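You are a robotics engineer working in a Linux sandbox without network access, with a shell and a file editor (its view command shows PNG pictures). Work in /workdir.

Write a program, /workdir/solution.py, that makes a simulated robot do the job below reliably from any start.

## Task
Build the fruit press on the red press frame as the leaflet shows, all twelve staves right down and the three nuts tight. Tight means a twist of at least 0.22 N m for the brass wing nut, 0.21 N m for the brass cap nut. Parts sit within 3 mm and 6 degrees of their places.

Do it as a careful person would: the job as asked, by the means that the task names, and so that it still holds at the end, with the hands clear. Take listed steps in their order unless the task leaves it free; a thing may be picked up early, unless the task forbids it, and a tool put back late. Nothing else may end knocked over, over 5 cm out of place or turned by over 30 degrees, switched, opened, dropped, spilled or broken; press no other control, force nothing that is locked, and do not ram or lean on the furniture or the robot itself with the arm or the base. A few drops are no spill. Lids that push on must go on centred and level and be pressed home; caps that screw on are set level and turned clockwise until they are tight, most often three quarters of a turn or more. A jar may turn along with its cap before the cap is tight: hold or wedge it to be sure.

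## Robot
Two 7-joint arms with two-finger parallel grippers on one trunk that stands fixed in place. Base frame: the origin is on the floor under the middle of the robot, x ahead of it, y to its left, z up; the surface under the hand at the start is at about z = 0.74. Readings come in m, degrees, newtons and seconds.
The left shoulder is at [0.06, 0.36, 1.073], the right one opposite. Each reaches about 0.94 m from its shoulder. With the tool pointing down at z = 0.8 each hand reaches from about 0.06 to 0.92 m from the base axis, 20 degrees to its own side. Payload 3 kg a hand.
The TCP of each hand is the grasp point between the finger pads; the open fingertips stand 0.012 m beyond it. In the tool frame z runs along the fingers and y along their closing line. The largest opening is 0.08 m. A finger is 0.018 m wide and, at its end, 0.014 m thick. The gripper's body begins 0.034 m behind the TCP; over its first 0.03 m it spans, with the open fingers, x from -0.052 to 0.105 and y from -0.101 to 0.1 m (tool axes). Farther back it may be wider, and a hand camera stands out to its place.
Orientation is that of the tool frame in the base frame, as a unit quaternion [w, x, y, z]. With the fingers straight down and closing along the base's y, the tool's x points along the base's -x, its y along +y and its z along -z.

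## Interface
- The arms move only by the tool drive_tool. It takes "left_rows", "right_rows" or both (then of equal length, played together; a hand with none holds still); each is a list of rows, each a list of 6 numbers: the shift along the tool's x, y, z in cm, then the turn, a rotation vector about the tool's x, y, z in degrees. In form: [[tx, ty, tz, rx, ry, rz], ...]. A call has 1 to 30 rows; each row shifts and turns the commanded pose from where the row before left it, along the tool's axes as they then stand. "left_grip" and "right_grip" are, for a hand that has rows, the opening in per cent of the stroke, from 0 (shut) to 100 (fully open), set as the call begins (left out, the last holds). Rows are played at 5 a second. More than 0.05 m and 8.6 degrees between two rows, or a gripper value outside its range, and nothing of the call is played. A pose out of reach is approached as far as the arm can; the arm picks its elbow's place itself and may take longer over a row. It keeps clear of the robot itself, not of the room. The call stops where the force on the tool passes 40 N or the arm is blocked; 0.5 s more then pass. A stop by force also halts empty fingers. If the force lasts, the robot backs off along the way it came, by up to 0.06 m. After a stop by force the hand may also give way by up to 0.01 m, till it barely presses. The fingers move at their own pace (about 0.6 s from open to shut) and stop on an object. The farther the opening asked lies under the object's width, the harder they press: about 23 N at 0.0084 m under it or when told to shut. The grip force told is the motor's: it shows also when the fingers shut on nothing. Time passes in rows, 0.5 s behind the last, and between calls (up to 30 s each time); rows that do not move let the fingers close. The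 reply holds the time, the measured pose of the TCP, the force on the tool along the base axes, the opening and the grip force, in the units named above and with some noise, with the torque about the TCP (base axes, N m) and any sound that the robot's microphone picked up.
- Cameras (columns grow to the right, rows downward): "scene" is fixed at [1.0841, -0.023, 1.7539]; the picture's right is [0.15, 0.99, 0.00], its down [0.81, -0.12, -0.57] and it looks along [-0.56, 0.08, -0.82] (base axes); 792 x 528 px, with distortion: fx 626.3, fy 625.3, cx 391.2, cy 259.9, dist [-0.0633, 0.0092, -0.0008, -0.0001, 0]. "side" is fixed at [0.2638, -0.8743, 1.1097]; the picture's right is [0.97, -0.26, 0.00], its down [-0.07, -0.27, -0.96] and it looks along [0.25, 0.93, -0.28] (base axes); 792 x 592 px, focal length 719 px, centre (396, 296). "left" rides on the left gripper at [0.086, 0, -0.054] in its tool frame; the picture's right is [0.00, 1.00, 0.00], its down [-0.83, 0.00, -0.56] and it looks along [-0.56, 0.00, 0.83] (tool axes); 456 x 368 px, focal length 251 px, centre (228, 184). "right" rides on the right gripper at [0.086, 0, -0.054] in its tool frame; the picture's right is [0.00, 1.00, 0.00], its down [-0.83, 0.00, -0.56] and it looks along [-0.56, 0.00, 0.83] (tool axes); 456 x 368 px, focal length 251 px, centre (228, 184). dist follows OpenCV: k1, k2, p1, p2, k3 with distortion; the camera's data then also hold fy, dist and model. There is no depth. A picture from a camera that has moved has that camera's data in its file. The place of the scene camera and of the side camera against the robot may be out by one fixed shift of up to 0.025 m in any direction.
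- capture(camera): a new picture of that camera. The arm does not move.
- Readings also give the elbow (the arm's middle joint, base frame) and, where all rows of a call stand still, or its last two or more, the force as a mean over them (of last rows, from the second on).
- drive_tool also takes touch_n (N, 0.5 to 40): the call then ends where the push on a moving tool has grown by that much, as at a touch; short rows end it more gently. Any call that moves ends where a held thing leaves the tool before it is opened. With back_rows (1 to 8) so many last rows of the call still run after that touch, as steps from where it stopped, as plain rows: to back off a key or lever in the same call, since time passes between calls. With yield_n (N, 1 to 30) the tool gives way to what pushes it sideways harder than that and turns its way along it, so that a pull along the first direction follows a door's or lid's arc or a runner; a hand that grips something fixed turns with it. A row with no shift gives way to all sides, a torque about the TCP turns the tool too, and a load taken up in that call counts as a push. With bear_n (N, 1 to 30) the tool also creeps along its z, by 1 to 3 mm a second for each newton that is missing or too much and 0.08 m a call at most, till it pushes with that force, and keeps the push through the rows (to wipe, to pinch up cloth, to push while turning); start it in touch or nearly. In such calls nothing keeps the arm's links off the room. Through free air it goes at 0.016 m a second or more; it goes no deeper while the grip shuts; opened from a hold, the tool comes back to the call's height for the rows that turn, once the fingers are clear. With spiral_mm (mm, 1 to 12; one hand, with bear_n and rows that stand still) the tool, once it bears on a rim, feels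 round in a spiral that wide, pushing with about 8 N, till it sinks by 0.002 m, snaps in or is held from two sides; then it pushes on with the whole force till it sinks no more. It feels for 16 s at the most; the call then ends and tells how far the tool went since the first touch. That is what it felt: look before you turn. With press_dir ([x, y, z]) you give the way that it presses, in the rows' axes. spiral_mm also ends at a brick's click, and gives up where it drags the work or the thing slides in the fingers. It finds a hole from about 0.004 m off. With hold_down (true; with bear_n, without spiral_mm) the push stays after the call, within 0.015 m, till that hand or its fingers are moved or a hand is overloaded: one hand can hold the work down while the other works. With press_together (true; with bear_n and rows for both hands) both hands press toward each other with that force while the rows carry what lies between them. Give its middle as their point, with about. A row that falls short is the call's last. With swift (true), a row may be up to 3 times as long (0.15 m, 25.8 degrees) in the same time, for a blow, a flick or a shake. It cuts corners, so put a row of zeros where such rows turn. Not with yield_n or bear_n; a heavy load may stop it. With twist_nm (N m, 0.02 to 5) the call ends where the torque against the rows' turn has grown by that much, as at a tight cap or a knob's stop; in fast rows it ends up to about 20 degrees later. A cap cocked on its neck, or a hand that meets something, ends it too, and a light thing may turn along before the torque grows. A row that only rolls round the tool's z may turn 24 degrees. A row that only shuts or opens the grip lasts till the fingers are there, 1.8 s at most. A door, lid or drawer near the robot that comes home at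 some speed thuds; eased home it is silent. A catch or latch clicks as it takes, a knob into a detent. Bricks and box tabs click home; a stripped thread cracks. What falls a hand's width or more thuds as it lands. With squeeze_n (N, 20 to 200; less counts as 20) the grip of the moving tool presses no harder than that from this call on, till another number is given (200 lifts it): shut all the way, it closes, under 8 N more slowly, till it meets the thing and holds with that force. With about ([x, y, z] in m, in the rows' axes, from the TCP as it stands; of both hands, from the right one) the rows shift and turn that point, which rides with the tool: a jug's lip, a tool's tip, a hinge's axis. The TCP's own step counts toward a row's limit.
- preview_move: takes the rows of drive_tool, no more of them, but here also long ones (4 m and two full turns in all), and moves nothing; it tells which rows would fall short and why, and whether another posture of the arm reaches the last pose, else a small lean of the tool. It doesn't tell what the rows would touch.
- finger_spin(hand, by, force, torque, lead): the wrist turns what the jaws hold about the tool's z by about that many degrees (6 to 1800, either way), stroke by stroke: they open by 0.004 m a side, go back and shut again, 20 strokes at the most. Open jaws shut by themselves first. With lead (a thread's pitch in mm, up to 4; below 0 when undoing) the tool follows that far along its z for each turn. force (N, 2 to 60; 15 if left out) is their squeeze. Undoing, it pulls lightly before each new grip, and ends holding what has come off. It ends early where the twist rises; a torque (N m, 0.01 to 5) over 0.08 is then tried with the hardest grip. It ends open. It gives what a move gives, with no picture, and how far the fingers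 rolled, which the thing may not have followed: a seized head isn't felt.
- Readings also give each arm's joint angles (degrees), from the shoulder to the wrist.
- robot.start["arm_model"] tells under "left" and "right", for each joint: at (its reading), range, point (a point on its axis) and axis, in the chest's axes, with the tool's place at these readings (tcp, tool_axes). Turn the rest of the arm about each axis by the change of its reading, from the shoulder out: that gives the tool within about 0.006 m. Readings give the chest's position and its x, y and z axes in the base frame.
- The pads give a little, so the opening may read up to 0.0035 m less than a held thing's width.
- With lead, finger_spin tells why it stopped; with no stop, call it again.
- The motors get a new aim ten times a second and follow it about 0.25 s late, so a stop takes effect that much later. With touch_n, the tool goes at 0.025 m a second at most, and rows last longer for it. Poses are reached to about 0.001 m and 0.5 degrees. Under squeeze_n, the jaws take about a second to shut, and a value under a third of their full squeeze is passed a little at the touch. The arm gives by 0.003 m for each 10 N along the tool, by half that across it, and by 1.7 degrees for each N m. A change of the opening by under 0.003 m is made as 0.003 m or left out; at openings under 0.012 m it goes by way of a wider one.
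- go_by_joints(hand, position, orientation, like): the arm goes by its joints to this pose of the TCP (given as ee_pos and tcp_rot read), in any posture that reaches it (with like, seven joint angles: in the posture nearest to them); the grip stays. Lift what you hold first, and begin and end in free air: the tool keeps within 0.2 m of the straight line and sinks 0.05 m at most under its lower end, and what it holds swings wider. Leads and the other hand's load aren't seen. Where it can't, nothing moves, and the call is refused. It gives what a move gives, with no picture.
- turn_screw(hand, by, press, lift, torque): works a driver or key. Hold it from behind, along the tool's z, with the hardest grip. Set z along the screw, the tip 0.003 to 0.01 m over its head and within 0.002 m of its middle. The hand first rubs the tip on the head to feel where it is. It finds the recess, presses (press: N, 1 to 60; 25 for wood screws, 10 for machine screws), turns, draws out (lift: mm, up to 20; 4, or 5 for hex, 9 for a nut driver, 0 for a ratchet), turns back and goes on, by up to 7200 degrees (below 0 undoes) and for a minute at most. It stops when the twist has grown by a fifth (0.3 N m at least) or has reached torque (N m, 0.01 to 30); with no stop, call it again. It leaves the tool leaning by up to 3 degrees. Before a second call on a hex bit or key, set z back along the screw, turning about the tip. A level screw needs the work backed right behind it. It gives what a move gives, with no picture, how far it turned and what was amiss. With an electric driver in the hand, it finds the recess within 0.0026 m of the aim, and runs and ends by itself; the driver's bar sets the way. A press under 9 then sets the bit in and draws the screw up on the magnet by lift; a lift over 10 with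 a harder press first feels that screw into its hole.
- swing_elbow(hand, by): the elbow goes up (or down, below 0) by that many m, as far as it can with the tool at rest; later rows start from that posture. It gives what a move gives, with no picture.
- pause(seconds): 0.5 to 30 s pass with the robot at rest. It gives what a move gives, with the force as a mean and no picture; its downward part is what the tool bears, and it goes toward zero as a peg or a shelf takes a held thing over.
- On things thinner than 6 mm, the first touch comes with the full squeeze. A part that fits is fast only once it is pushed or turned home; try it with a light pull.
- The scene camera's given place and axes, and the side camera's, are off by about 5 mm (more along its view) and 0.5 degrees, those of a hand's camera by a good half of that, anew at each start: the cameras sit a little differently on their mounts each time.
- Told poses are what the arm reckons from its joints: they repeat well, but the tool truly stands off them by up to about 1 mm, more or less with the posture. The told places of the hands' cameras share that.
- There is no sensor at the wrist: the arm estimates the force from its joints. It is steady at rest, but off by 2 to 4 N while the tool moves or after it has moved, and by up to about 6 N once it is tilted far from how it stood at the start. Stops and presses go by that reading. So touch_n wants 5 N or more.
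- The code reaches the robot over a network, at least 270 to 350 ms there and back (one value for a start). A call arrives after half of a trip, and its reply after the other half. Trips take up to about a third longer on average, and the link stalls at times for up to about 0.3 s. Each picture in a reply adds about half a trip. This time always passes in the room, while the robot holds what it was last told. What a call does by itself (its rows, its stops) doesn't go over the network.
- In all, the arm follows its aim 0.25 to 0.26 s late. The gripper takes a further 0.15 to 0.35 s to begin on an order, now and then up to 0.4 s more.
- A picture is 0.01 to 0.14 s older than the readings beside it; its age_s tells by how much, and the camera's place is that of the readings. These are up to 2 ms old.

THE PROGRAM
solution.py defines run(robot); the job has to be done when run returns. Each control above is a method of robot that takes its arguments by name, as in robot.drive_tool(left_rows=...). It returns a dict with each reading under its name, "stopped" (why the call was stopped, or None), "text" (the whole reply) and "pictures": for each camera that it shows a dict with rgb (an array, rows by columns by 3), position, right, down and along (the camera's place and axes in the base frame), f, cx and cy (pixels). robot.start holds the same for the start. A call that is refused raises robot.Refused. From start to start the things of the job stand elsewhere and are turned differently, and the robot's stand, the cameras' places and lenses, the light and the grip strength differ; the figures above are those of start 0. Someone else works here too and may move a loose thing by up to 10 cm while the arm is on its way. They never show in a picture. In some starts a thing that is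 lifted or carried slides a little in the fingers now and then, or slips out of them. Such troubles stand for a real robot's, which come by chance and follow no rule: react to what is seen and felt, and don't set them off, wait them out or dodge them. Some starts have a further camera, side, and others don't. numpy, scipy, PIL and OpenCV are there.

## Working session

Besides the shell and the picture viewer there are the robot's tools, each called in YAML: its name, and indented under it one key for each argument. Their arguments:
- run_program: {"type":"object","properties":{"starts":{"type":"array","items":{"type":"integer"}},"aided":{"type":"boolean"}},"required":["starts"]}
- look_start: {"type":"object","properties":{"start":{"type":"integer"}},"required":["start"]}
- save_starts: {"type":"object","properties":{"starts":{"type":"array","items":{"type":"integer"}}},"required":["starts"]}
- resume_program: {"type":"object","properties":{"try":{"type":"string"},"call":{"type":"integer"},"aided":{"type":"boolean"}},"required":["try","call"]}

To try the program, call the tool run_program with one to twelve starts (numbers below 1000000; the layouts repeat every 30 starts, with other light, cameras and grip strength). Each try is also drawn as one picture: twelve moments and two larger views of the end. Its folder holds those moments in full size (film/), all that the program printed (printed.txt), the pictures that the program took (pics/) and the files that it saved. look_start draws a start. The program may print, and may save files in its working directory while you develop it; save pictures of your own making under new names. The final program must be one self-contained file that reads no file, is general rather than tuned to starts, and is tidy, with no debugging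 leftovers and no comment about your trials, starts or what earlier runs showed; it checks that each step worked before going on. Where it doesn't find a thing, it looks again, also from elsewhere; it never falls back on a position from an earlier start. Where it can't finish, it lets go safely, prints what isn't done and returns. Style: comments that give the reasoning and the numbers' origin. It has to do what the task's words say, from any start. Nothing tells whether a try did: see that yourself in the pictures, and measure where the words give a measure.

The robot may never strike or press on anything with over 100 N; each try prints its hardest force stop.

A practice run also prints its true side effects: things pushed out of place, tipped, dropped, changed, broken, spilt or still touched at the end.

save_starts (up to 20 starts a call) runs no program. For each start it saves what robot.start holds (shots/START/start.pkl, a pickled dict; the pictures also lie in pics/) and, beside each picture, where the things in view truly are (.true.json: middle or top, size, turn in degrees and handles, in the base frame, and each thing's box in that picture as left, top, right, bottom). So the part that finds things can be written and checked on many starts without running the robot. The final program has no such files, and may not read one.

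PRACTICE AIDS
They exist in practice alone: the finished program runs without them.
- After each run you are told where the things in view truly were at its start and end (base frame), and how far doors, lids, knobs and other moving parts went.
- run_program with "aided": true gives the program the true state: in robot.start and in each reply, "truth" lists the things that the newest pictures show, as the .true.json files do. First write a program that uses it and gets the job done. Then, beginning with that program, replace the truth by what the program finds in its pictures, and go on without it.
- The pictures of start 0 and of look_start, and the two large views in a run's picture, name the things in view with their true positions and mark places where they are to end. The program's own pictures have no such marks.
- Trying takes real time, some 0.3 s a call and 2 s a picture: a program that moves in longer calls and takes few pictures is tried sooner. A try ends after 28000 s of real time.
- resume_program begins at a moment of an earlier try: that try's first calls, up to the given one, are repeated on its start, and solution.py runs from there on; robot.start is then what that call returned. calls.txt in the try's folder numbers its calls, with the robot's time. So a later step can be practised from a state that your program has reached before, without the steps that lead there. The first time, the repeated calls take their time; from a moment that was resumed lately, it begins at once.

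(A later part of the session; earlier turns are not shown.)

```bash
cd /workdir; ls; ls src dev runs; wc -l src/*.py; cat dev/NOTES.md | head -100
```

```text
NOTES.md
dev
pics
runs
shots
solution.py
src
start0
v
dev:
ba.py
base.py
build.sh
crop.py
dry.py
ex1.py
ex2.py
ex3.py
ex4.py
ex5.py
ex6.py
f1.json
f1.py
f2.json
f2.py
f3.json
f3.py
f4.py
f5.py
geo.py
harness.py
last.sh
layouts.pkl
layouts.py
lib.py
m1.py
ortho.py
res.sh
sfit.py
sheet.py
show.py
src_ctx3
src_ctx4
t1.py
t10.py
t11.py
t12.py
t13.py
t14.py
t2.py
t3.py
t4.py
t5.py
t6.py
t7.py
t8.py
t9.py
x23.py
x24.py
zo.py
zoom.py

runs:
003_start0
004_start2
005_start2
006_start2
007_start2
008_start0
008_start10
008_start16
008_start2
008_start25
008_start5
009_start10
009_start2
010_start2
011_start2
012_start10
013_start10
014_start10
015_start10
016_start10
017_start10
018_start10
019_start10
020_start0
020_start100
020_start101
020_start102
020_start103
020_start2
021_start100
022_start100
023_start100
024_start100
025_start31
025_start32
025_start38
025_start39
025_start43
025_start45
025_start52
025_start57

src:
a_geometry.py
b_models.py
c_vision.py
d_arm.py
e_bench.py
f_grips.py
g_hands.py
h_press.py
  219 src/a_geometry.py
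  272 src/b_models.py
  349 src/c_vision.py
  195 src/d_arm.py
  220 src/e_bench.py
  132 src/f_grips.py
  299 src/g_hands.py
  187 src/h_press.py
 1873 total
```

```bash
cd /workdir; cat src/a_geometry.py src/b_models.py
```

```text
import contextlib
import dataclasses
import functools
import itertools

import cv2
import numpy as np
from scipy import ndimage, optimize
from scipy.spatial.transform import Rotation

MM = 0.001
X, Y, Z = np.eye(3)


# --------------------------------------------------------------------------
# Poses are 4 x 4 matrices; lengths are in metres and angles in degrees.
# --------------------------------------------------------------------------

def shift(x=0.0, y=0.0, z=0.0):
    pose = np.eye(4)
    pose[:3, 3] = x, y, z
    return pose


def turn(rotvec):
    pose = np.eye(4)
    pose[:3, :3] = cv2.Rodrigues(np.radians(np.asarray(rotvec, float)))[0]
    return pose


def flat(x, y, z, yaw=0.0):
    """An upright pose."""
    return shift(x, y, z) @ turn(Z * yaw)


def from_axes(x_axis, y_axis, z_axis, origin):
    u, _, v = np.linalg.svd(np.column_stack([x_axis, y_axis, z_axis]))
    pose = shift(*origin)
    pose[:3, :3] = u @ v
    return pose


def nudge(six):
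    """A small pose from three shifts in mm and three turns in degrees."""
    return shift(*(np.asarray(six[:3]) * MM)) @ turn(six[3:6])


def inv(pose):
    out = np.eye(4)
    out[:3, :3] = pose[:3, :3].T
    out[:3, 3] = -out[:3, :3] @ pose[:3, 3]
    return out


def apply(pose, points):
    return np.asarray(points, float) @ pose[:3, :3].T + pose[:3, 3]


def place_of(pose):
    return pose[:3, 3].copy()


def rotvec_of(pose):
    return Rotation.from_matrix(pose[:3, :3]).as_rotvec(degrees=True)


def yaw_of(pose):
    return float(np.degrees(np.arctan2(pose[1, 0], pose[0, 0])))


def tilt_of(pose):
    return float(np.degrees(np.arccos(np.clip(pose[2, 2], -1, 1))))


def wrap(angle, period=360.0):
    return (angle + period / 2) % period - period / 2


def norm(vector):
    return float(np.linalg.norm(vector))


def unit(vector):
    return np.asarray(vector, float) / norm(vector)


def polygon(radius, corners, start=0.0):
    angles = np.radians(start + np.arange(corners) * 360.0 / corners)
    return radius * np.column_stack([np.cos(angles), np.sin(angles)])


def crosses(normals, offsets, starts, points, eye):
    """Whether the line from each point to the eye runs through one of the convex
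    solids, whose planes n.p <= d begin in the lists at starts."""
    rate = (normals @ (eye - points).T).astype(np.float32)
    rate[rate == 0] = 1e-12
    share = (offsets[:, None] - normals @ points.T).astype(np.float32) / rate
    enter = np.maximum.reduceat(share * (rate < 0), starts)
    leave = np.minimum.reduceat(np.where(rate > 0, share, np.float32(1)), starts)
    return (np.minimum(leave, 1) > np.maximum(enter, 0)).any(axis=0)


class Shape:
    """A part's model, built in mm: the edges that a picture shows of it, and
    the convex solids that hide edges behind them."""

    def __init__(self, step):
        self.step = step
        self.points = np.zeros((0, 3))
        self.tangents = np.zeros((0, 3))
        self.rods = []
        self.solids = []

    def _add(self, points, tangents, at):
        self.points = np.vstack([self.points, apply(at, points * MM)])
        self.tangents = np.vstack([self.tangents, tangents @ at[:3, :3].T])

    def line(self, a, b, at=np.eye(4)):
        a, b = np.asarray(a, float), np.asarray(b, float)
        count = max(1, int(norm(b - a) / self.step + 0.37))
        share = (np.arange(count)[:, None] + 0.5) / count
        self._add(a + share * (b - a), np.tile(unit(b - a), (count, 1)), at)

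    def loop(self, outline, z, at=np.eye(4)):
        for a, b in zip(outline, np.roll(outline, -1, axis=0)):
            self.line([*a, z], [*b, z], at)

    def circle(self, radius, z, at=np.eye(4)):
        ring = polygon(1.0, max(12, int(6.3 * radius / self.step + 0.37)), 5.0)
        zero = np.zeros((len(ring), 1))
        self._add(np.hstack([ring * radius, zero + z]),
                  np.hstack([-ring[:, 1:], ring[:, :1], zero]), at)

    def solid(self, outline, low, high, at=np.eye(4)):
        """A prism over a convex, anticlockwise outline, as planes n.p <= d."""
        outline = np.asarray(outline, float)
        sides = np.roll(outline, -1, axis=0) - outline
        normals = np.column_stack([sides[:, 1], -sides[:, 0], 0 * sides[:, 0]])
        normals /= np.linalg.norm(normals, axis=1, keepdims=True)
        offsets = np.r_[np.sum(normals[:, :2] * outline, axis=1), high, -low] * MM
        normals = np.vstack([normals, Z, -Z]) @ at[:3, :3].T
        corners = np.vstack([np.column_stack([outline, np.full(len(outline), z)])
                             for z in (low, high)])
        self.solids.append((normals, offsets + normals @ at[:3, 3], apply(at, corners * MM)))

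    def prism(self, outline, low, high, at=np.eye(4), edges="top side foot"):
        self.solid(outline, low, high, at)
        if "top" in edges:
            self.loop(outline, high, at)
        if "foot" in edges:
            self.loop(outline, low, at)
        if "side" in edges:
            for corner in outline:
                self.line([*corner, low], [*corner, high], at)

    def box(self, x, y, z, at=np.eye(4), edges="top side foot"):
        self.prism(rectangle(x, y), *z, at, edges)

    def rod(self, radius, low, high, at=np.eye(4), edges="top side foot"):
        """A cylinder; its outline depends on where it is seen from."""
        self.solid(polygon(radius * 0.985, 16), low, high, at)
        if "top" in edges:
            self.circle(radius, high, at)
        if "foot" in edges:
            self.circle(radius, low, at)
        if "side" in edges:
            count = max(2, int((high - low) / self.step + 0.37))
            heights = low + (np.arange(count) + 0.5) / count * (high - low)
            self.rods.append((at, radius * MM, heights * MM))

    def edges_from(self, eye):
        """Points and directions of all edges, seen from eye (in the part's frame)."""
        points, tangents = [self.points], [self.tangents]
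        for at, radius, heights in self.rods:
            ex, ey, _ = apply(inv(at), eye)
            spread = np.arccos(min(1.0, radius / max(np.hypot(ex, ey), 1e-9)))
            for angle in np.arctan2(ey, ex) + np.array([spread, -spread]):
                foot = radius * np.array([np.cos(angle), np.sin(angle), 0.0])
                points.append(apply(at, foot + heights[:, None] * Z))
                tangents.append(np.tile(at[:3, 2], (len(heights), 1)))
        return np.vstack(points), np.vstack(tangents)

    def hides(self, points, eye):
        """Which points have one of the solids between them and the eye. The solids
        count as 0.15 mm smaller, so that none hides its own edges."""
        hidden = np.zeros(len(points), bool)
        if self.solids:
            low, high = self.bounds()
            near = crosses(np.vstack([np.eye(3), -np.eye(3)]), np.r_[high, -low], [0], points, eye)
            normals, offsets, starts = self.planes()
            if near.any():
                hidden[near] = crosses(normals, offsets - 0.15 * MM, starts, points[near], eye)
        return hidden

    @functools.cache
    def corners(self):
        return np.vstack([corners for _, _, corners in self.solids])

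    @functools.cache
    def bounds(self):
        return self.corners().min(axis=0), self.corners().max(axis=0)

    @functools.cache
    def planes(self):
        """All solids' planes in one list, and where each solid's begin in it."""
        normals, offsets, _ = zip(*self.solids)
        return np.vstack(normals), np.concatenate(offsets), np.cumsum([0, *map(len, offsets)])[:-1]


def rectangle(x, y):
    return np.array([(x[0], y[0]), (x[1], y[0]), (x[1], y[1]), (x[0], y[1])], float)


def both(half):
    return -half, half


def at_mm(x=0.0, y=0.0, z=0.0):
    return shift(x * MM, y * MM, z * MM)


# --------------------------------------------------------------------------
# The parts. Sizes (mm) are measured on the parts themselves; each part's
# frame has its origin in the middle of its foot and z up, as it is built in.
# --------------------------------------------------------------------------

POST_Y, POST_SHOULDER, POST_TOP = 125.0, 184.0, 217.0
TRAY_FLOOR, PIN_X, PIN_TOP = 45.0, 86.0, 59.0
RACK_Y, RACK_X, RACK_PITCH, RACK_FLOOR, RACK_TOP = 215.0, -25.0, 46.0, 4.0, 23.7
CAGE_TOP, SLOT_RADIUS = 88.0, 66.0
STAVE_LENGTH = 120.0
BAR_FOOT, BAR_TOP, SQUARE_FOOT, SQUARE_TOP, SPINDLE_TOP = 42.0, 57.5, 122.0, 131.0, 143.5
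COLLAR_TOP, HANDLE_TOP, CAP_TOP = 8.0, 12.0, 24.0
HUB_RADIUS, WING_TIP_X, WING_TIP_Z = 8.5, 20.8, 15.1
FINGERTIP = 12.3    # beyond the TCP


def frame_shape():
    shape = Shape(5.0)
    shape.solid(polygon(103.0, 24), 36.0, TRAY_FLOOR)
    shape.circle(104.0, 55.8)
    shape.circle(100.6, 55.8)
    shape.circle(100.6, TRAY_FLOOR)
    for k in range(24):
        shape.box((100.8, 103.0), both(13.4), (36.0, 55.8), turn(Z * 15 * k), "")
    shape.box((-135.5, -100.0), both(18.7), (39.0, 53.5), edges="")     # spout
    shape.box(both(25.0), both(146.5), (0.0, 8.5), edges="top")
    shape.box((-72.0, 112.0), both(20.0), (0.0, 8.5), edges="")
    for side in (-1, 1):
        post, pin = at_mm(y=side * POST_Y), at_mm(x=side * PIN_X)
        shape.rod(7.85, 8.5, POST_SHOULDER - 2, post, "top side")
        shape.rod(3.6, POST_SHOULDER - 2, POST_TOP - 0.5, post, "")
        shape.circle(3.0, POST_TOP, post)
        shape.rod(4.0, TRAY_FLOOR, PIN_TOP - 2.6, pin, "side")
        shape.circle(2.0, PIN_TOP, pin)
    return shape


def rack_shape():
    shape = Shape(6.0)
    shape.box(both(132.0), both(25.0), (0.0, RACK_TOP), edges="top side")
    return shape


def stave_shape():
    """x is across its thickness. Both ends are chamfered by 1.8 mm. Only they show
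    how it has slid along its length, so their edges get the more points."""
    shape = Shape(6.0)
    shape.box(both(5.0), both(13.0), (3.0, STAVE_LENGTH - 3.0), edges="side")
    shape.step = 1.2
    for z in (3.0, STAVE_LENGTH - 3.0):
        shape.loop(rectangle(both(5.0), both(13.0)), z)
    shape.box(both(3.2), both(11.2), (0.0, STAVE_LENGTH), edges="top foot")
    return shape


def cage_shape():
    """Two twelve-sided double hoops on six straps, with the two lugs along y."""
    shape = Shape(5.0)
    spread = np.tan(np.radians(15))

    def wall(inner, outer):
        return [(inner, -inner * spread), (outer, -outer * spread),
                (outer, outer * spread), (inner, inner * spread)]

    for k, (low, high) in itertools.product(range(12), ((0.0, 14.2), (70.1, CAGE_TOP))):
        side = turn(Z * (15 + 30 * k))
        shape.solid(wall(72.0, 73.5), low, high, side)
        shape.solid(wall(58.5, 60.0), low, high, side)
        shape.solid([(62.0, -2.4), (74.5, -5.4), (74.5, 5.4), (62.0, 2.4)], low, high - 2,
                    turn(Z * 30 * k))
        for radius, z in itertools.product((58.5, 73.5), (low, high)):
            half = radius * spread - 2.0
            shape.line((radius, -half, z), (radius, half, z), side)
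    for k in range(6):
        shape.box((74.7, 77.3), both(3.9), (0.0, 84.0), turn(Z * 60 * k), "side")
    for angle in (90, -90):
        shape.box((74.0, 96.9), both(10.8), (0.0, 4.0), turn(Z * angle), "top")
        shape.circle(4.5, 4.0, turn(Z * angle) @ at_mm(x=PIN_X))
    return shape


def head_shape():
    """The bar (along x) with its spindle and pressing plate."""
    shape = Shape(4.0)
    shape.box(both(140.0), both(14.0), (BAR_FOOT, BAR_TOP))
    for side in (-1, 1):
        shape.circle(4.5, BAR_TOP, at_mm(x=side * POST_Y))
    shape.rod(55.0, 0.0, 12.6, edges="top foot")
    shape.rod(12.0, 12.6, BAR_FOOT, edges="")
    shape.rod(13.0, BAR_TOP, 65.3, edges="top side")
    shape.rod(7.0, 65.3, SQUARE_FOOT, edges="side")
    shape.step = 2.0
    shape.box(both(5.0), both(5.0), (SQUARE_FOOT, SQUARE_TOP), edges="top side")
    shape.rod(3.6, SQUARE_TOP, SPINDLE_TOP - 0.5, edges="")
    shape.circle(3.0, SPINDLE_TOP)
    return shape


def collar_shape():
    shape = Shape(1.5)
    shape.rod(12.0, 0.0, COLLAR_TOP)
    shape.circle(4.0, COLLAR_TOP)
    return shape


def wing_nut_shape():
    """The wings stand out along x."""
    shape = Shape(1.5)
    shape.rod(HUB_RADIUS, 0.0, 13.1)
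    shape.circle(4.1, 13.1)
    shape.circle(4.1, 0.0)
    wing = np.array([(8.0, 3.5), (15.2, 6.4), (WING_TIP_X, WING_TIP_Z), (18.8, 23.6),
                     (13.0, 22.7), (8.0, 14.7)])
    for angle in (0, 180):
        shape.prism(wing, -2.0, 2.0, turn(Z * angle) @ turn(X * 90), "top foot")
    return shape


def handle_shape():
    shape = Shape(2.5)
    shape.box(both(14.0), both(14.0), (0.0, HANDLE_TOP), edges="top side")
    shape.loop(rectangle(both(5.5), both(5.5)), HANDLE_TOP)
    for k in range(4):
        arm = turn(Z * 90 * k)
        shape.rod(6.2, 14.0, 56.0, arm @ at_mm(z=6.0) @ turn(Y * 90), "side")
        shape.box((56.0, 60.0), both(3.0), (3.0, 9.0), arm, "")
    return shape


def cap_nut_shape():
    """A ten-sided knob, with corners on x, over a round foot."""
    shape = Shape(1.5)
    shape.prism(polygon(13.9, 10), 15.5, CAP_TOP - 0.3, edges="top")
    shape.rod(11.0, 0.0, 11.0, edges="side foot")
    shape.rod(12.0, 11.0, 15.5, edges="")
    return shape


def stud_shape():
    """The end of any of the three threaded studs, from its tip."""
    shape = Shape(1.0)
    shape.circle(3.0, 0.0)
    shape.rod(3.6, -16.0, -1.5, edges="side")
    return shape


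def leaflet_shape():
    """The board: its foot edge lies along y, and it leans back toward x."""
    shape = Shape(8.0)
    shape.box((0.0, 3.0), both(210.0), (0.0, 305.0), turn(Y * 30), "")
    corners = [(0, -210, 0), (0, 210, 0), (0, 210, 305), (0, -210, 305)]
    for a, b in zip(corners, corners[1:] + corners[:1]):
        shape.line(a, b, turn(Y * 30))
    shape.box((0.0, 160.0), both(210.0), (0.0, 3.0), edges="")
    return shape


def pedestal_shape():
    """An arm's foot, from its shoulder."""
    shape = Shape(8.0)
    shape.rod(95.0, -340.0, 70.0, edges="")
    return shape


def pad_shape(gap):
    """The edges of the black pads that a hand's camera sees, in the tool's
    frame. Their places are known, so they tell where that camera sits."""
    shape = Shape(1.0)
    for side in (-1, 1):
        at = at_mm(y=side * gap / MM / 2)
        shape.line((8.7, side * 2, -5.45), (8.7, side * 8, -5.45), at)
        shape.line((-8.7, side * 2, -5.55), (-8.7, side * 7, -5.55), at)
        shape.line((8.7, side * 9.47, -4.5), (8.7, side * 9.47, 7.5), at)
        shape.line((8.8, side * 14.4, -4.5), (8.8, side * 14.3, 7.5), at)
        shape.line((7.5, side * 1.5, 10.55), (7.5, side * 8, 10.55), at)
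    return shape


@functools.lru_cache(maxsize=32)
def finger_shape(gap):
    """What both fingers hide, in the tool's frame, with a little to spare."""
    shape = Shape(1.0)
    for angle in (0, 180):
        at = turn(Z * angle) @ at_mm(y=gap / MM / 2)
        shape.box(both(9.5), (-1.6, 15.2), (-6.2, FINGERTIP), at, "")
        shank = [(8.0, -5.0), (8.0, -45.0), (28.0, -45.0), (28.0, -30.0), (15.5, -5.0)]
        shape.solid(shank, -11.5, 11.5, at @ turn(Z * 90) @ turn(X * 90))
    return shape


def box_skin(x, y, z, step=8.0):
    """Points (m) over the faces of a box (mm)."""
    axes = [np.linspace(low, high, int(np.ceil((high - low) / step)) + 1) for low, high in (x, y, z)]
    grid = np.stack(np.meshgrid(*axes, indexing="ij"), axis=-1)
    outer = np.ones(grid.shape[:3], bool)
    outer[1:-1, 1:-1, 1:-1] = False
    return grid[outer] * MM


def hand_skin(side):
    """The hand behind the fingers: its slim body, the lump opposite the camera,
    the camera on its stalk, and the round last link, whose button block stands
    out aslant toward the arm's own side (1 left, -1 right)."""
    link = [np.column_stack([polygon(45 * MM, 30), np.full(30, z * MM)]) for z in range(-160, -99, 10)]
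    block = apply(turn(Z * (180 - 45 * side)), box_skin((40, 89), both(25), (-152, -106)))
    return np.vstack([
        box_skin(both(20), both(101), (-44, -34)), box_skin(both(24), both(102), (-80, -46)),
        box_skin(both(28), both(102), (-130, -84), 10), box_skin((-52, -24), both(20), (-96, -45)),
        box_skin((68, 106), both(18), (-74, -35)), box_skin((30, 68), both(8), (-100, -66)), block, *link])


@functools.lru_cache(maxsize=32)
def finger_skin(gap):
    half = gap / MM / 2
    one = np.vstack([box_skin(both(9), (half, half + 14.4), (-6, FINGERTIP), 5),
                     box_skin(both(10.5), (half + 8, half + 20), (-18, -6), 6),
                     box_skin(both(10.5), (half + 8, half + 27), (-34, -18), 8)])
    return np.vstack([one, one * (1, -1, 1)])


@functools.cache
def shape_skin(shape):
    """Points over a part, to keep it clear of the others while it is carried."""
    points = np.vstack([shape.corners(), shape.points])
    _, first = np.unique(np.round(points / (6 * MM)), axis=0, return_index=True)
    return points[first]


SHAPES = {"frame": frame_shape(), "rack": rack_shape(), "leaflet": leaflet_shape(),
          "cage": cage_shape(), "stave": stave_shape(), "head": head_shape(),
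          "collar": collar_shape(), "wing nut": wing_nut_shape(), "handle": handle_shape(),
          "cap nut": cap_nut_shape(), "stud": stud_shape(), "pedestal": pedestal_shape()}


class Thing:
    """Something on the table. Its state is "fixed", or for a part "loose", then
    "started" (a nut on its thread) and "built in"."""

    def __init__(self, kind, pose, state="loose"):
        self.kind, self.pose, self.state = kind, pose, state
        self.shape = SHAPES[kind]
        self.seat = None        # where a part belongs
        self.home = pose        # where it was last taken from
        self.rating = 0.0       # how well it matched when it was seen

    @property
    def middle(self):
        return apply(self.pose, np.mean(self.shape.bounds(), axis=0))

    @property
    def upright(self):
        return tilt_of(self.pose) < 20.0


def clearance(points, radii, things, enough=0.03):
    """The least distance from these balls to the things, up to enough. Taken to
    the solids' face planes, it errs on the safe side near corners."""
    least, columns = enough, np.vstack([points.T, np.ones(len(points))]).astype(np.float32)
    radii = np.broadcast_to(radii, len(points))
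    for thing in things:
        if least < 0:
            break
        local = inv(thing.pose)[:3].astype(np.float32) @ columns
        low, high = np.float32(thing.shape.bounds())[..., None]
        near = np.maximum(low - local, local - high).max(axis=0) - radii < least
        if near.any():
            normals, offsets, starts = thing.shape.planes()
            gaps = np.maximum.reduceat(local[:, near].T @ np.float32(normals.T) - np.float32(offsets), starts, axis=1)
            least = min(least, float((gaps.min(axis=1) - radii[near]).min()))
    return least
```

```bash
cd /workdir; cat src/c_vision.py
```

```text
# --------------------------------------------------------------------------
# Seeing. Colour tells roughly where a part is; the edges of its model, fitted
# to those of the picture, then give its pose to a fraction of a pixel.
# --------------------------------------------------------------------------

def ramp(value, start, full):
    return np.clip((value - start) / (full - start), 0.0, 1.0)


class View:
    """A picture of a hand's camera, with the tool's pose at that moment."""

    def __init__(self, picture, arm):
        self.arm, self.tool, self.gap = arm, arm.pose.copy(), arm.gap
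        self.fingers = finger_shape(round(arm.gap, 4))
        self.image = cv2.GaussianBlur(picture["rgb"].astype(np.float32), (0, 0), 0.6)
        # Pixel centres lie half a pixel off the corner-based cx and cy.
        self.lens = np.array([[picture["f"], 0, picture["cx"] - 0.5],
                              [0, picture["f"], picture["cy"] - 0.5], [0, 0, 1]])

    @property
    def camera(self):
        return self.tool @ self.arm.mount

    def pixels(self, points):
        """Where points of the camera's frame fall in the picture."""
        return points[..., :2] / np.maximum(points[..., 2:], 0.005) * self.lens[0, 0] + self.lens[:2, 2]

    def shows(self, points):
        rows, columns = self.image.shape[:2]
        spots = self.pixels(points)
        return (points[:, 2] > 0.02) & (spots > 4).all(axis=1) & (spots < (columns - 5, rows - 5)).all(axis=1)

    def blockers(self, things):
        """The fingers and the things, as shapes with poses in the camera's frame."""
        return [(self.fingers, inv(self.arm.mount))] + [
            (thing.shape, inv(self.camera) @ thing.pose) for thing in things]

    def open_to(self, points, blockers):
        """Which points of the camera's frame the picture shows unhidden."""
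        seen = self.shows(points)
        for shape, pose in blockers:
            if seen.any():
                local = inv(pose)
                seen[seen] = ~shape.hides(apply(local, points[seen]), place_of(local))
        return seen

    def share(self, thing, others):
        """The share of a thing that is in the picture and that nothing else hides."""
        points = apply(inv(self.camera) @ thing.pose, shape_skin(thing.shape))
        return self.open_to(points, self.blockers(others)).mean()

    def edges(self, shape, pose, blockers):
        """The visible edge points of a shape at a pose in the camera's frame,
        with their edges' directions."""
        points, tangents = shape.edges_from(place_of(inv(pose)))
        seen = self.open_to(apply(pose, points), [(shape, pose), *blockers])
        return points[seen], tangents[seen]

    def across(self, points, tangents):
        """Pixels of edge points of the camera's frame, and the normals there."""
        spots = self.pixels(points)
        along = self.pixels(points + tangents * 1e-4) - spots
        along /= np.linalg.norm(along, axis=-1, keepdims=True) + 1e-12
        return spots, along[..., ::-1] * (1, -1)

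    def search(self, spots, normals, reach):
        """Along each normal: the offset of the best step in colour, and its size."""
        offsets = np.arange(-reach - 1, reach + 1.01, 0.5)
        line = spots[:, None] + offsets[:, None] * normals[:, None]
        along = (normals[:, ::-1] * (1, -1))[:, None]
        profile = sum(cv2.remap(self.image, (line + k * along).astype(np.float32), None,
                                cv2.INTER_CUBIC, borderMode=cv2.BORDER_REPLICATE)
                      for k in (-1, 0, 1)) / 3
        slope = np.linalg.norm(profile[:, 2:] - profile[:, :-2], axis=2)
        before, here, after = slope[:, :-2], slope[:, 1:-1], slope[:, 2:]
        peak = (here >= before) & (here > after) & (here > 3.0)
        offset = offsets[2:-2] + peak * 0.25 * (before - after) / np.minimum(before - 2 * here + after, -1e-6)
        merit = peak * np.sqrt(here) * np.exp(-0.5 * (offset / (0.6 * reach)) ** 2)
        best = np.arange(len(spots)), merit.argmax(axis=1)
        return offset[best], here[best] * peak[best]

    def grain(self):
        """The direction of the colour steps at each pixel, as a doubled angle so
        that dark-to-light and light-to-dark agree. Steps under 5 levels fade."""
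        right, down = (cv2.Sobel(self.image, cv2.CV_32F, *order) / 8 for order in ((1, 0), (0, 1)))
        xx, yy, xy = (product.sum(axis=2) for product in (right * right, down * down, right * down))
        return cv2.GaussianBlur(np.dstack([xx - yy, 2 * xy]) / (xx + yy + 25.0)[..., None], (0, 0), 0.8)

    def scan(self, shape, pose, offsets, blockers):
        """How well a shape's edges agree with the picture's when it is moved by
        each of the offsets, all in the camera's frame: a sum, and of how many."""
        points, tangents = self.edges(shape, pose, blockers)
        if len(points) == 0:
            return np.zeros(len(offsets)), 0
        keep = slice(None, None, len(points) // 160 + 1)
        points, tangents = apply(pose, points[keep]), tangents[keep] @ pose[:3, :3].T
        nx, ny = self.across(points, tangents)[1].T
        found = cv2.remap(self.grain, self.pixels(points + offsets[:, None]).astype(np.float32), None,
                          cv2.INTER_LINEAR)
        return found[..., 0] @ (nx * nx - ny * ny) + found[..., 1] @ (2 * nx * ny), len(points)

    def cover(self, blockers, margin=3):
        """A mask of the pixels that these shapes take up."""
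        mask = np.zeros(self.image.shape[:2], np.uint8)
        for shape, pose in blockers:
            for _, _, corners in shape.solids:
                corners = apply(pose, corners)
                if corners[:, 2].max() > 0.02:
                    spots = np.round(self.pixels(corners)).astype(np.int32)
                    cv2.fillConvexPoly(mask, cv2.convexHull(spots), 1)
        return cv2.dilate(mask, np.ones((margin, margin), np.uint8)) > 0

    def tints(self):
        """How much each pixel looks like each material, from 0 to 1. Exposure and
        cast differ, so the colours are taken against the grey table's: as log
        ratios the paint is 0.7 redder, brass 0.7 and beech 0.3 yellower, steel
        0.5 lighter and the black parts 0.6 or more darker."""
        logs = np.log(self.image + 6.0)
        logs = np.dstack([logs.mean(axis=2), logs[..., 0] - logs[..., 1], logs[..., 1] - logs[..., 2]])
        plain = (np.abs(logs[..., 1:]) < 0.2).all(axis=2) & ~self.cover(self.blockers([]))
        light, red, yellow = np.moveaxis(logs - np.median(logs[plain | ~plain.any()], axis=0), 2, 0)
        paint, brass = ramp(red, 0.35, 0.55), ramp(yellow, 0.42, 0.58)
        grey = (1 - ramp(red, 0.12, 0.25)) * (1 - ramp(yellow, 0.14, 0.26))
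        return {"red": paint, "brass": brass * (1 - paint) * ramp(red, 0.0, 0.08),
                "wood": ramp(yellow, 0.12, 0.22) * (1 - brass) * (1 - paint),
                "black": ramp(-light, 0.15, 0.5) * grey, "white": ramp(light, 0.1, 0.35) * grey}

    def overlap(self, thing, others):
        """How well the pixels of a thing's colour, on it and round it, make up its outline."""
        own = self.cover(self.blockers([thing])[1:], 1)
        around = cv2.dilate(own.astype(np.uint8), np.ones((9, 9), np.uint8)) > 0
        around &= ~self.cover(self.blockers(others))
        tint = self.tints[LOOKS[thing.kind].colour]
        return np.array([(tint * own)[around].sum(), np.maximum(tint, own)[around].sum()])

    def from_above(self, image, corner, step, size):
        """An image of this view, resampled over a level grid of the base frame."""
        pose = inv(self.camera)
        plane = self.lens @ np.column_stack([pose[:3, 0] * step, pose[:3, 1] * step, apply(pose, corner)])
        return cv2.warpPerspective(image, plane, size, flags=cv2.WARP_INVERSE_MAP | cv2.INTER_LINEAR)


class Fit:
    """Fits models' edges to pictures.

    sights: (view, shape, pose_of, blockers) each, where pose_of(x) is the
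    shape's pose in the camera's frame. spreads: how far each number of x (mm or
    degrees) may be expected off 0. reaches: the search's width in each round."""

    def __init__(self, sights, spreads, reaches=(5, 3, 2, 1.5)):
        self.x = np.zeros(len(spreads))
        prior = np.diag(1.0 / np.asarray(spreads, float) ** 2)
        self.doubt, self.match, self.count = np.asarray(spreads, float), 0.0, 0
        for reach in reaches:
            parts = [self.measure(*sight, reach) for sight in sights]
            parts = [part for part in parts if part is not None]
            if not parts:
                return
            miss, slopes, trust = (np.concatenate(column) for column in zip(*parts))
            step = np.zeros(len(self.x))
            for _ in range(8):
                # Cauchy weights; an edge point is good to about half a pixel.
                weight = 4 * trust / (1 + ((miss - slopes @ step) / (0.25 * reach)) ** 2)
                normal = (slopes.T * weight) @ slopes + prior
                step = np.linalg.solve(normal, (slopes.T * weight) @ miss - prior @ self.x)
            self.x = self.x + step
        self.doubt = np.sqrt(np.diag(np.linalg.inv(normal)))
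        self.match = float(np.mean(trust / (1 + ((miss - slopes @ step) / 0.7) ** 4)))
        self.count = len(miss)

    def measure(self, view, shape, pose_of, blockers, reach):
        pose = pose_of(self.x)
        points, tangents = view.edges(shape, pose, blockers)
        if len(points) == 0:
            return None
        points = apply(pose, points)
        spots, normals = view.across(points, tangents @ pose[:3, :3].T)
        miss, size = view.search(spots, normals, reach)
        # How each point's pixel goes along its normal as the point moves.
        pull = np.column_stack([normals, -np.sum(normals * points[:, :2], axis=1) / points[:, 2]])
        pull *= view.lens[0, 0] / points[:, 2:]
        back = inv(pose)
        changes = np.array([pose_of(self.x + 1e-3 * basis) @ back - np.eye(4) for basis in np.eye(len(self.x))])
        lever = pull[:, :, None] * np.column_stack([points, np.ones(len(points))])[:, None]
        slopes = lever.reshape(-1, 12) @ changes[:, :3].reshape(-1, 12).T / 1e-3
        return miss, slopes, np.minimum(size / 12.0, 1.0)


def lattice(*reaches, step):
    """Offsets out to the given reach along each axis."""
    axes = [np.arange(-round(reach / step), round(reach / step) + 1) * step for reach in reaches]
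    return np.stack(np.meshgrid(*axes, indexing="ij"), axis=-1).reshape(-1, len(axes))


def calibrate_on_pads(view):
    """Finds where a camera sits on its hand from the open fingers' pads."""
    pads, pose = pad_shape(view.gap), inv(NOMINAL_MOUNT)
    offsets = lattice(7 * MM, 7 * MM, 15 * MM, step=0.6 * MM)
    rough = NOMINAL_MOUNT @ shift(*-offsets[view.scan(pads, pose, offsets, [])[0].argmax()])
    fit = Fit([(view, pads, lambda x: inv(rough @ at_mm(*x)), [])], [2.0] * 3, (3, 2, 1.5))
    view.arm.mount = rough @ at_mm(*fit.x)
    return fit.match


def ring(radius, z, count=12, start=0.0):
    return np.column_stack([polygon(radius, count, start), np.full(count, z)])


def spread_out(xs, ys, z):
    return np.array([(x, y, z) for x in xs for y in ys], float)


@dataclasses.dataclass
class Looks:
    """How to spot a kind of part: points (mm) that have its colour and points
    just outside it, the steps of the search, and the ways it may rest. Each
    rest is a pose on the table and the turn after which it looks the same."""
    colour: str
    inside: np.ndarray
    outside: np.ndarray
    step: float
    yaws: range
    rests: tuple
    yaw_step: float = 4.0


UPRIGHT = np.eye(4)
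# On its side a wing nut rests on its hub, and can roll 17 degrees onto either wing.
WING_NUT_LYING = at_mm(y=12.0, z=HUB_RADIUS) @ turn(X * 90)
STAVE_LYING = at_mm(x=-STAVE_LENGTH / 2, z=5.0) @ turn(Y * 90)
CROSS = np.vstack([ring(radius, 10, 4) for radius in (10, 25, 38, 50)])
LOOKS = {
    "frame": Looks("red", np.vstack([ring(50, 45, 6), ring(98, 55)]), ring(116, 55, 12, 15), 5, range(1),
                   ((UPRIGHT, 360),), 2.0),
    "leaflet": Looks("white", np.vstack([spread_out([0.58 * z], range(-195, 196, 65), z) for z in (15, 70)]),
                     np.vstack([spread_out([-15], range(-195, 196, 65), 0),
                                *(spread_out([0.58 * z], both(235), z) for z in (10, 40, 70))]),
                     8, range(-20, 21, 4), ((UPRIGHT, 360),), 1.0),
    "cage": Looks("black", np.vstack([ring(66, 82), ring(66, 8)]),
                  np.vstack([ring(95, 88), ring(90, 0), ring(20, 44, 4)]), 6, range(1), ((UPRIGHT, 180),), 2.5),
    "head": Looks("red", spread_out(range(-132, 133, 24), both(7), BAR_TOP),
                  np.vstack([spread_out((-120, -60, 60, 120), both(27), BAR_TOP),
                             spread_out(both(152), (-7, 0, 7), BAR_TOP)]), 5, range(0, 180, 4), ((UPRIGHT, 180),), 1.0),
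    "stave": Looks("wood", spread_out(range(-52, 53, 13), both(7), 10),
                   np.vstack([spread_out((-45, 0, 45), both(24), 5), spread_out(both(70), both(7), 5)]),
                   4, range(0, 180, 8), ((STAVE_LYING, 180),), 2.0),
    "collar": Looks("white", ring(8, 8), np.vstack([ring(18, 4, 8), ring(0, 8, 3)]), 2, range(1), ((UPRIGHT, 1),)),
    "wing nut": Looks("brass", np.vstack([ring(6, 12, 6), ring(12, 12, 8)]), ring(30, 8, 8), 3, range(1),
                      (*((WING_NUT_LYING @ turn(Z * roll), 360) for roll in (0, -17, 17)), (UPRIGHT, 180)), 10.0),
    "handle": Looks("black", CROSS, np.vstack([ring(radius, 6, 4, 45) for radius in (35, 50)] + [ring(72, 6, 4)]),
                    3, range(0, 90, 7), ((UPRIGHT, 90),), 2.0),
    "cap nut": Looks("brass", np.vstack([ring(4, 22, 4), ring(10, 20, 8)]), ring(24, 12, 8), 3, range(1),
                     ((UPRIGHT, 36),), 9.0),
}


def spot_by_colour(kind, views, others, middle, reach, count):
    """The likeliest places of a part within reach of middle, as upright poses."""
    looks = LOOKS[kind]
    step = looks.step * MM
    corner, cells = middle - (reach, reach, 0), int(2 * reach / step) + 1
    rim = int(np.hypot(*looks.outside[:, :2].T).max() / looks.step) + 2
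    tints = [(view.tints[looks.colour] * ~view.cover(view.blockers(others))).astype(np.float32) for view in views]

    @functools.cache
    def level(z):
        return sum(view.from_above(tint, corner + (-rim * step, -rim * step, z), step, (cells + 2 * rim,) * 2)
                   for view, tint in zip(views, tints))

    def share(points):
        starts = np.round(points[:, :2] / step).astype(int) + rim
        return sum(level(z)[y:y + cells, x:x + cells] for (x, y), z in zip(starts, points[:, 2])) / len(points)

    scores = np.array([share(apply(turn(Z * yaw), looks.inside * MM)) - share(apply(turn(Z * yaw), looks.outside * MM))
                       for yaw in looks.yaws])
    best = scores.max(axis=0)
    peaks = np.argwhere((best == ndimage.maximum_filter(best, 9)) & (best > 0.15))
    peaks = sorted(peaks, key=lambda cell: -best[tuple(cell)])[:count]
    return [flat(*(corner + (column * step, line * step, 0)), looks.yaws[scores[:, line, column].argmax()])
            for line, column in peaks]


def refine(thing, views, others, spreads=(5, 5, 0.3, 0.1, 0.1, 6), reaches=(3, 2, 1.5)):
    """Fits a thing's pose to pictures; the spreads are along and about the base's axes."""
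    start, middle = thing.pose, shift(*thing.middle)

    def pose_of(x):
        return middle @ nudge(x) @ inv(middle) @ start

    fit = Fit([(view, thing.shape, lambda x, back=inv(view.camera): back @ pose_of(x), view.blockers(others))
               for view in views], spreads, reaches)
    return pose_of(fit.x), fit


def match_edges(kind, views, others, poses, reach, keep=3):
    """Tries poses, each shifted level by up to reach, and fits the best few. Gives
    the best as a Thing, rated from 0 to 1 by its edges and by its colour."""
    nearest = min(norm(place_of(view.camera) - place_of(poses[0])) for view in views)
    level = lattice(reach, reach, 0, step=max(nearest / views[0].lens[0, 0], reach / 12))
    blockers = [view.blockers(others) for view in views]
    tried = []
    for pose in poses:
        scans = [view.scan(SHAPES[kind], inv(view.camera) @ pose, level @ view.camera[:3, :3], hide)
                 for view, hide in zip(views, blockers)]
        score = sum(total for total, _ in scans) / (sum(count for _, count in scans) + 10)
        tried.append((score.max(), shift(*level[score.argmax()]) @ pose))
    found = []
    scores = [-1.0] + [score for score, _ in tried] + [-1.0]
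    peaks = [item for item, before, after in zip(tried, scores, scores[2:]) if item[0] >= max(before, after)]
    for _, pose in sorted(peaks, key=lambda item: -item[0])[:keep]:
        thing = Thing(kind, pose)
        thing.pose, fit = refine(thing, views, others)
        shared, joined = sum(view.overlap(thing, others) for view in views)
        thing.edges, thing.colour = fit.match * fit.count / (fit.count + 10), shared / (joined + 1)
        thing.rating = (thing.edges + thing.colour) / 2
        if kind == "wing nut" and not thing.upright:    # the grips allow for its roll
            thing.pose = thing.pose @ turn(Z * -np.degrees(np.arctan2(*thing.pose[2, :2])))
        found.append(thing)
    return max(found, key=lambda thing: thing.rating)


def best_views(thing, views, others):
    return sorted(views, key=lambda view: -view.share(thing, others) / norm(place_of(view.camera) - thing.middle))[:3]


def recognise(thing, views, others, reach=0.01):
    """A thing as the pictures show it, within reach and 8 degrees of its pose."""
    middle = shift(*thing.middle)
    poses = [middle @ turn(Z * yaw) @ inv(middle) @ thing.pose
             for yaw in ((0,) if thing.kind == "collar" else (-8, -4, 0, 4, 8))]
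    return match_edges(thing.kind, best_views(thing, views, others), others, poses, reach, 2)


def find(kind, views, others, middle, reach, count=3):
    """Candidates for a part lying on the table round middle, the best first."""
    looks, found = LOOKS[kind], []
    for spot in spot_by_colour(kind, views, others, middle, reach, count):
        showing = best_views(Thing(kind, spot), views, others)
        poses = []
        for rest, period in looks.rests:
            span = period if len(looks.yaws) == 1 else 2 * looks.yaws.step
            poses += [spot @ turn(Z * yaw) @ rest for yaw in np.arange(-span / 2, span / 2, looks.yaw_step)]
        found.append(match_edges(kind, showing, others, poses, (looks.step + 5) * MM, 6 if kind == "cage" else 3))
    return sorted(found, key=lambda thing: -thing.rating)
```

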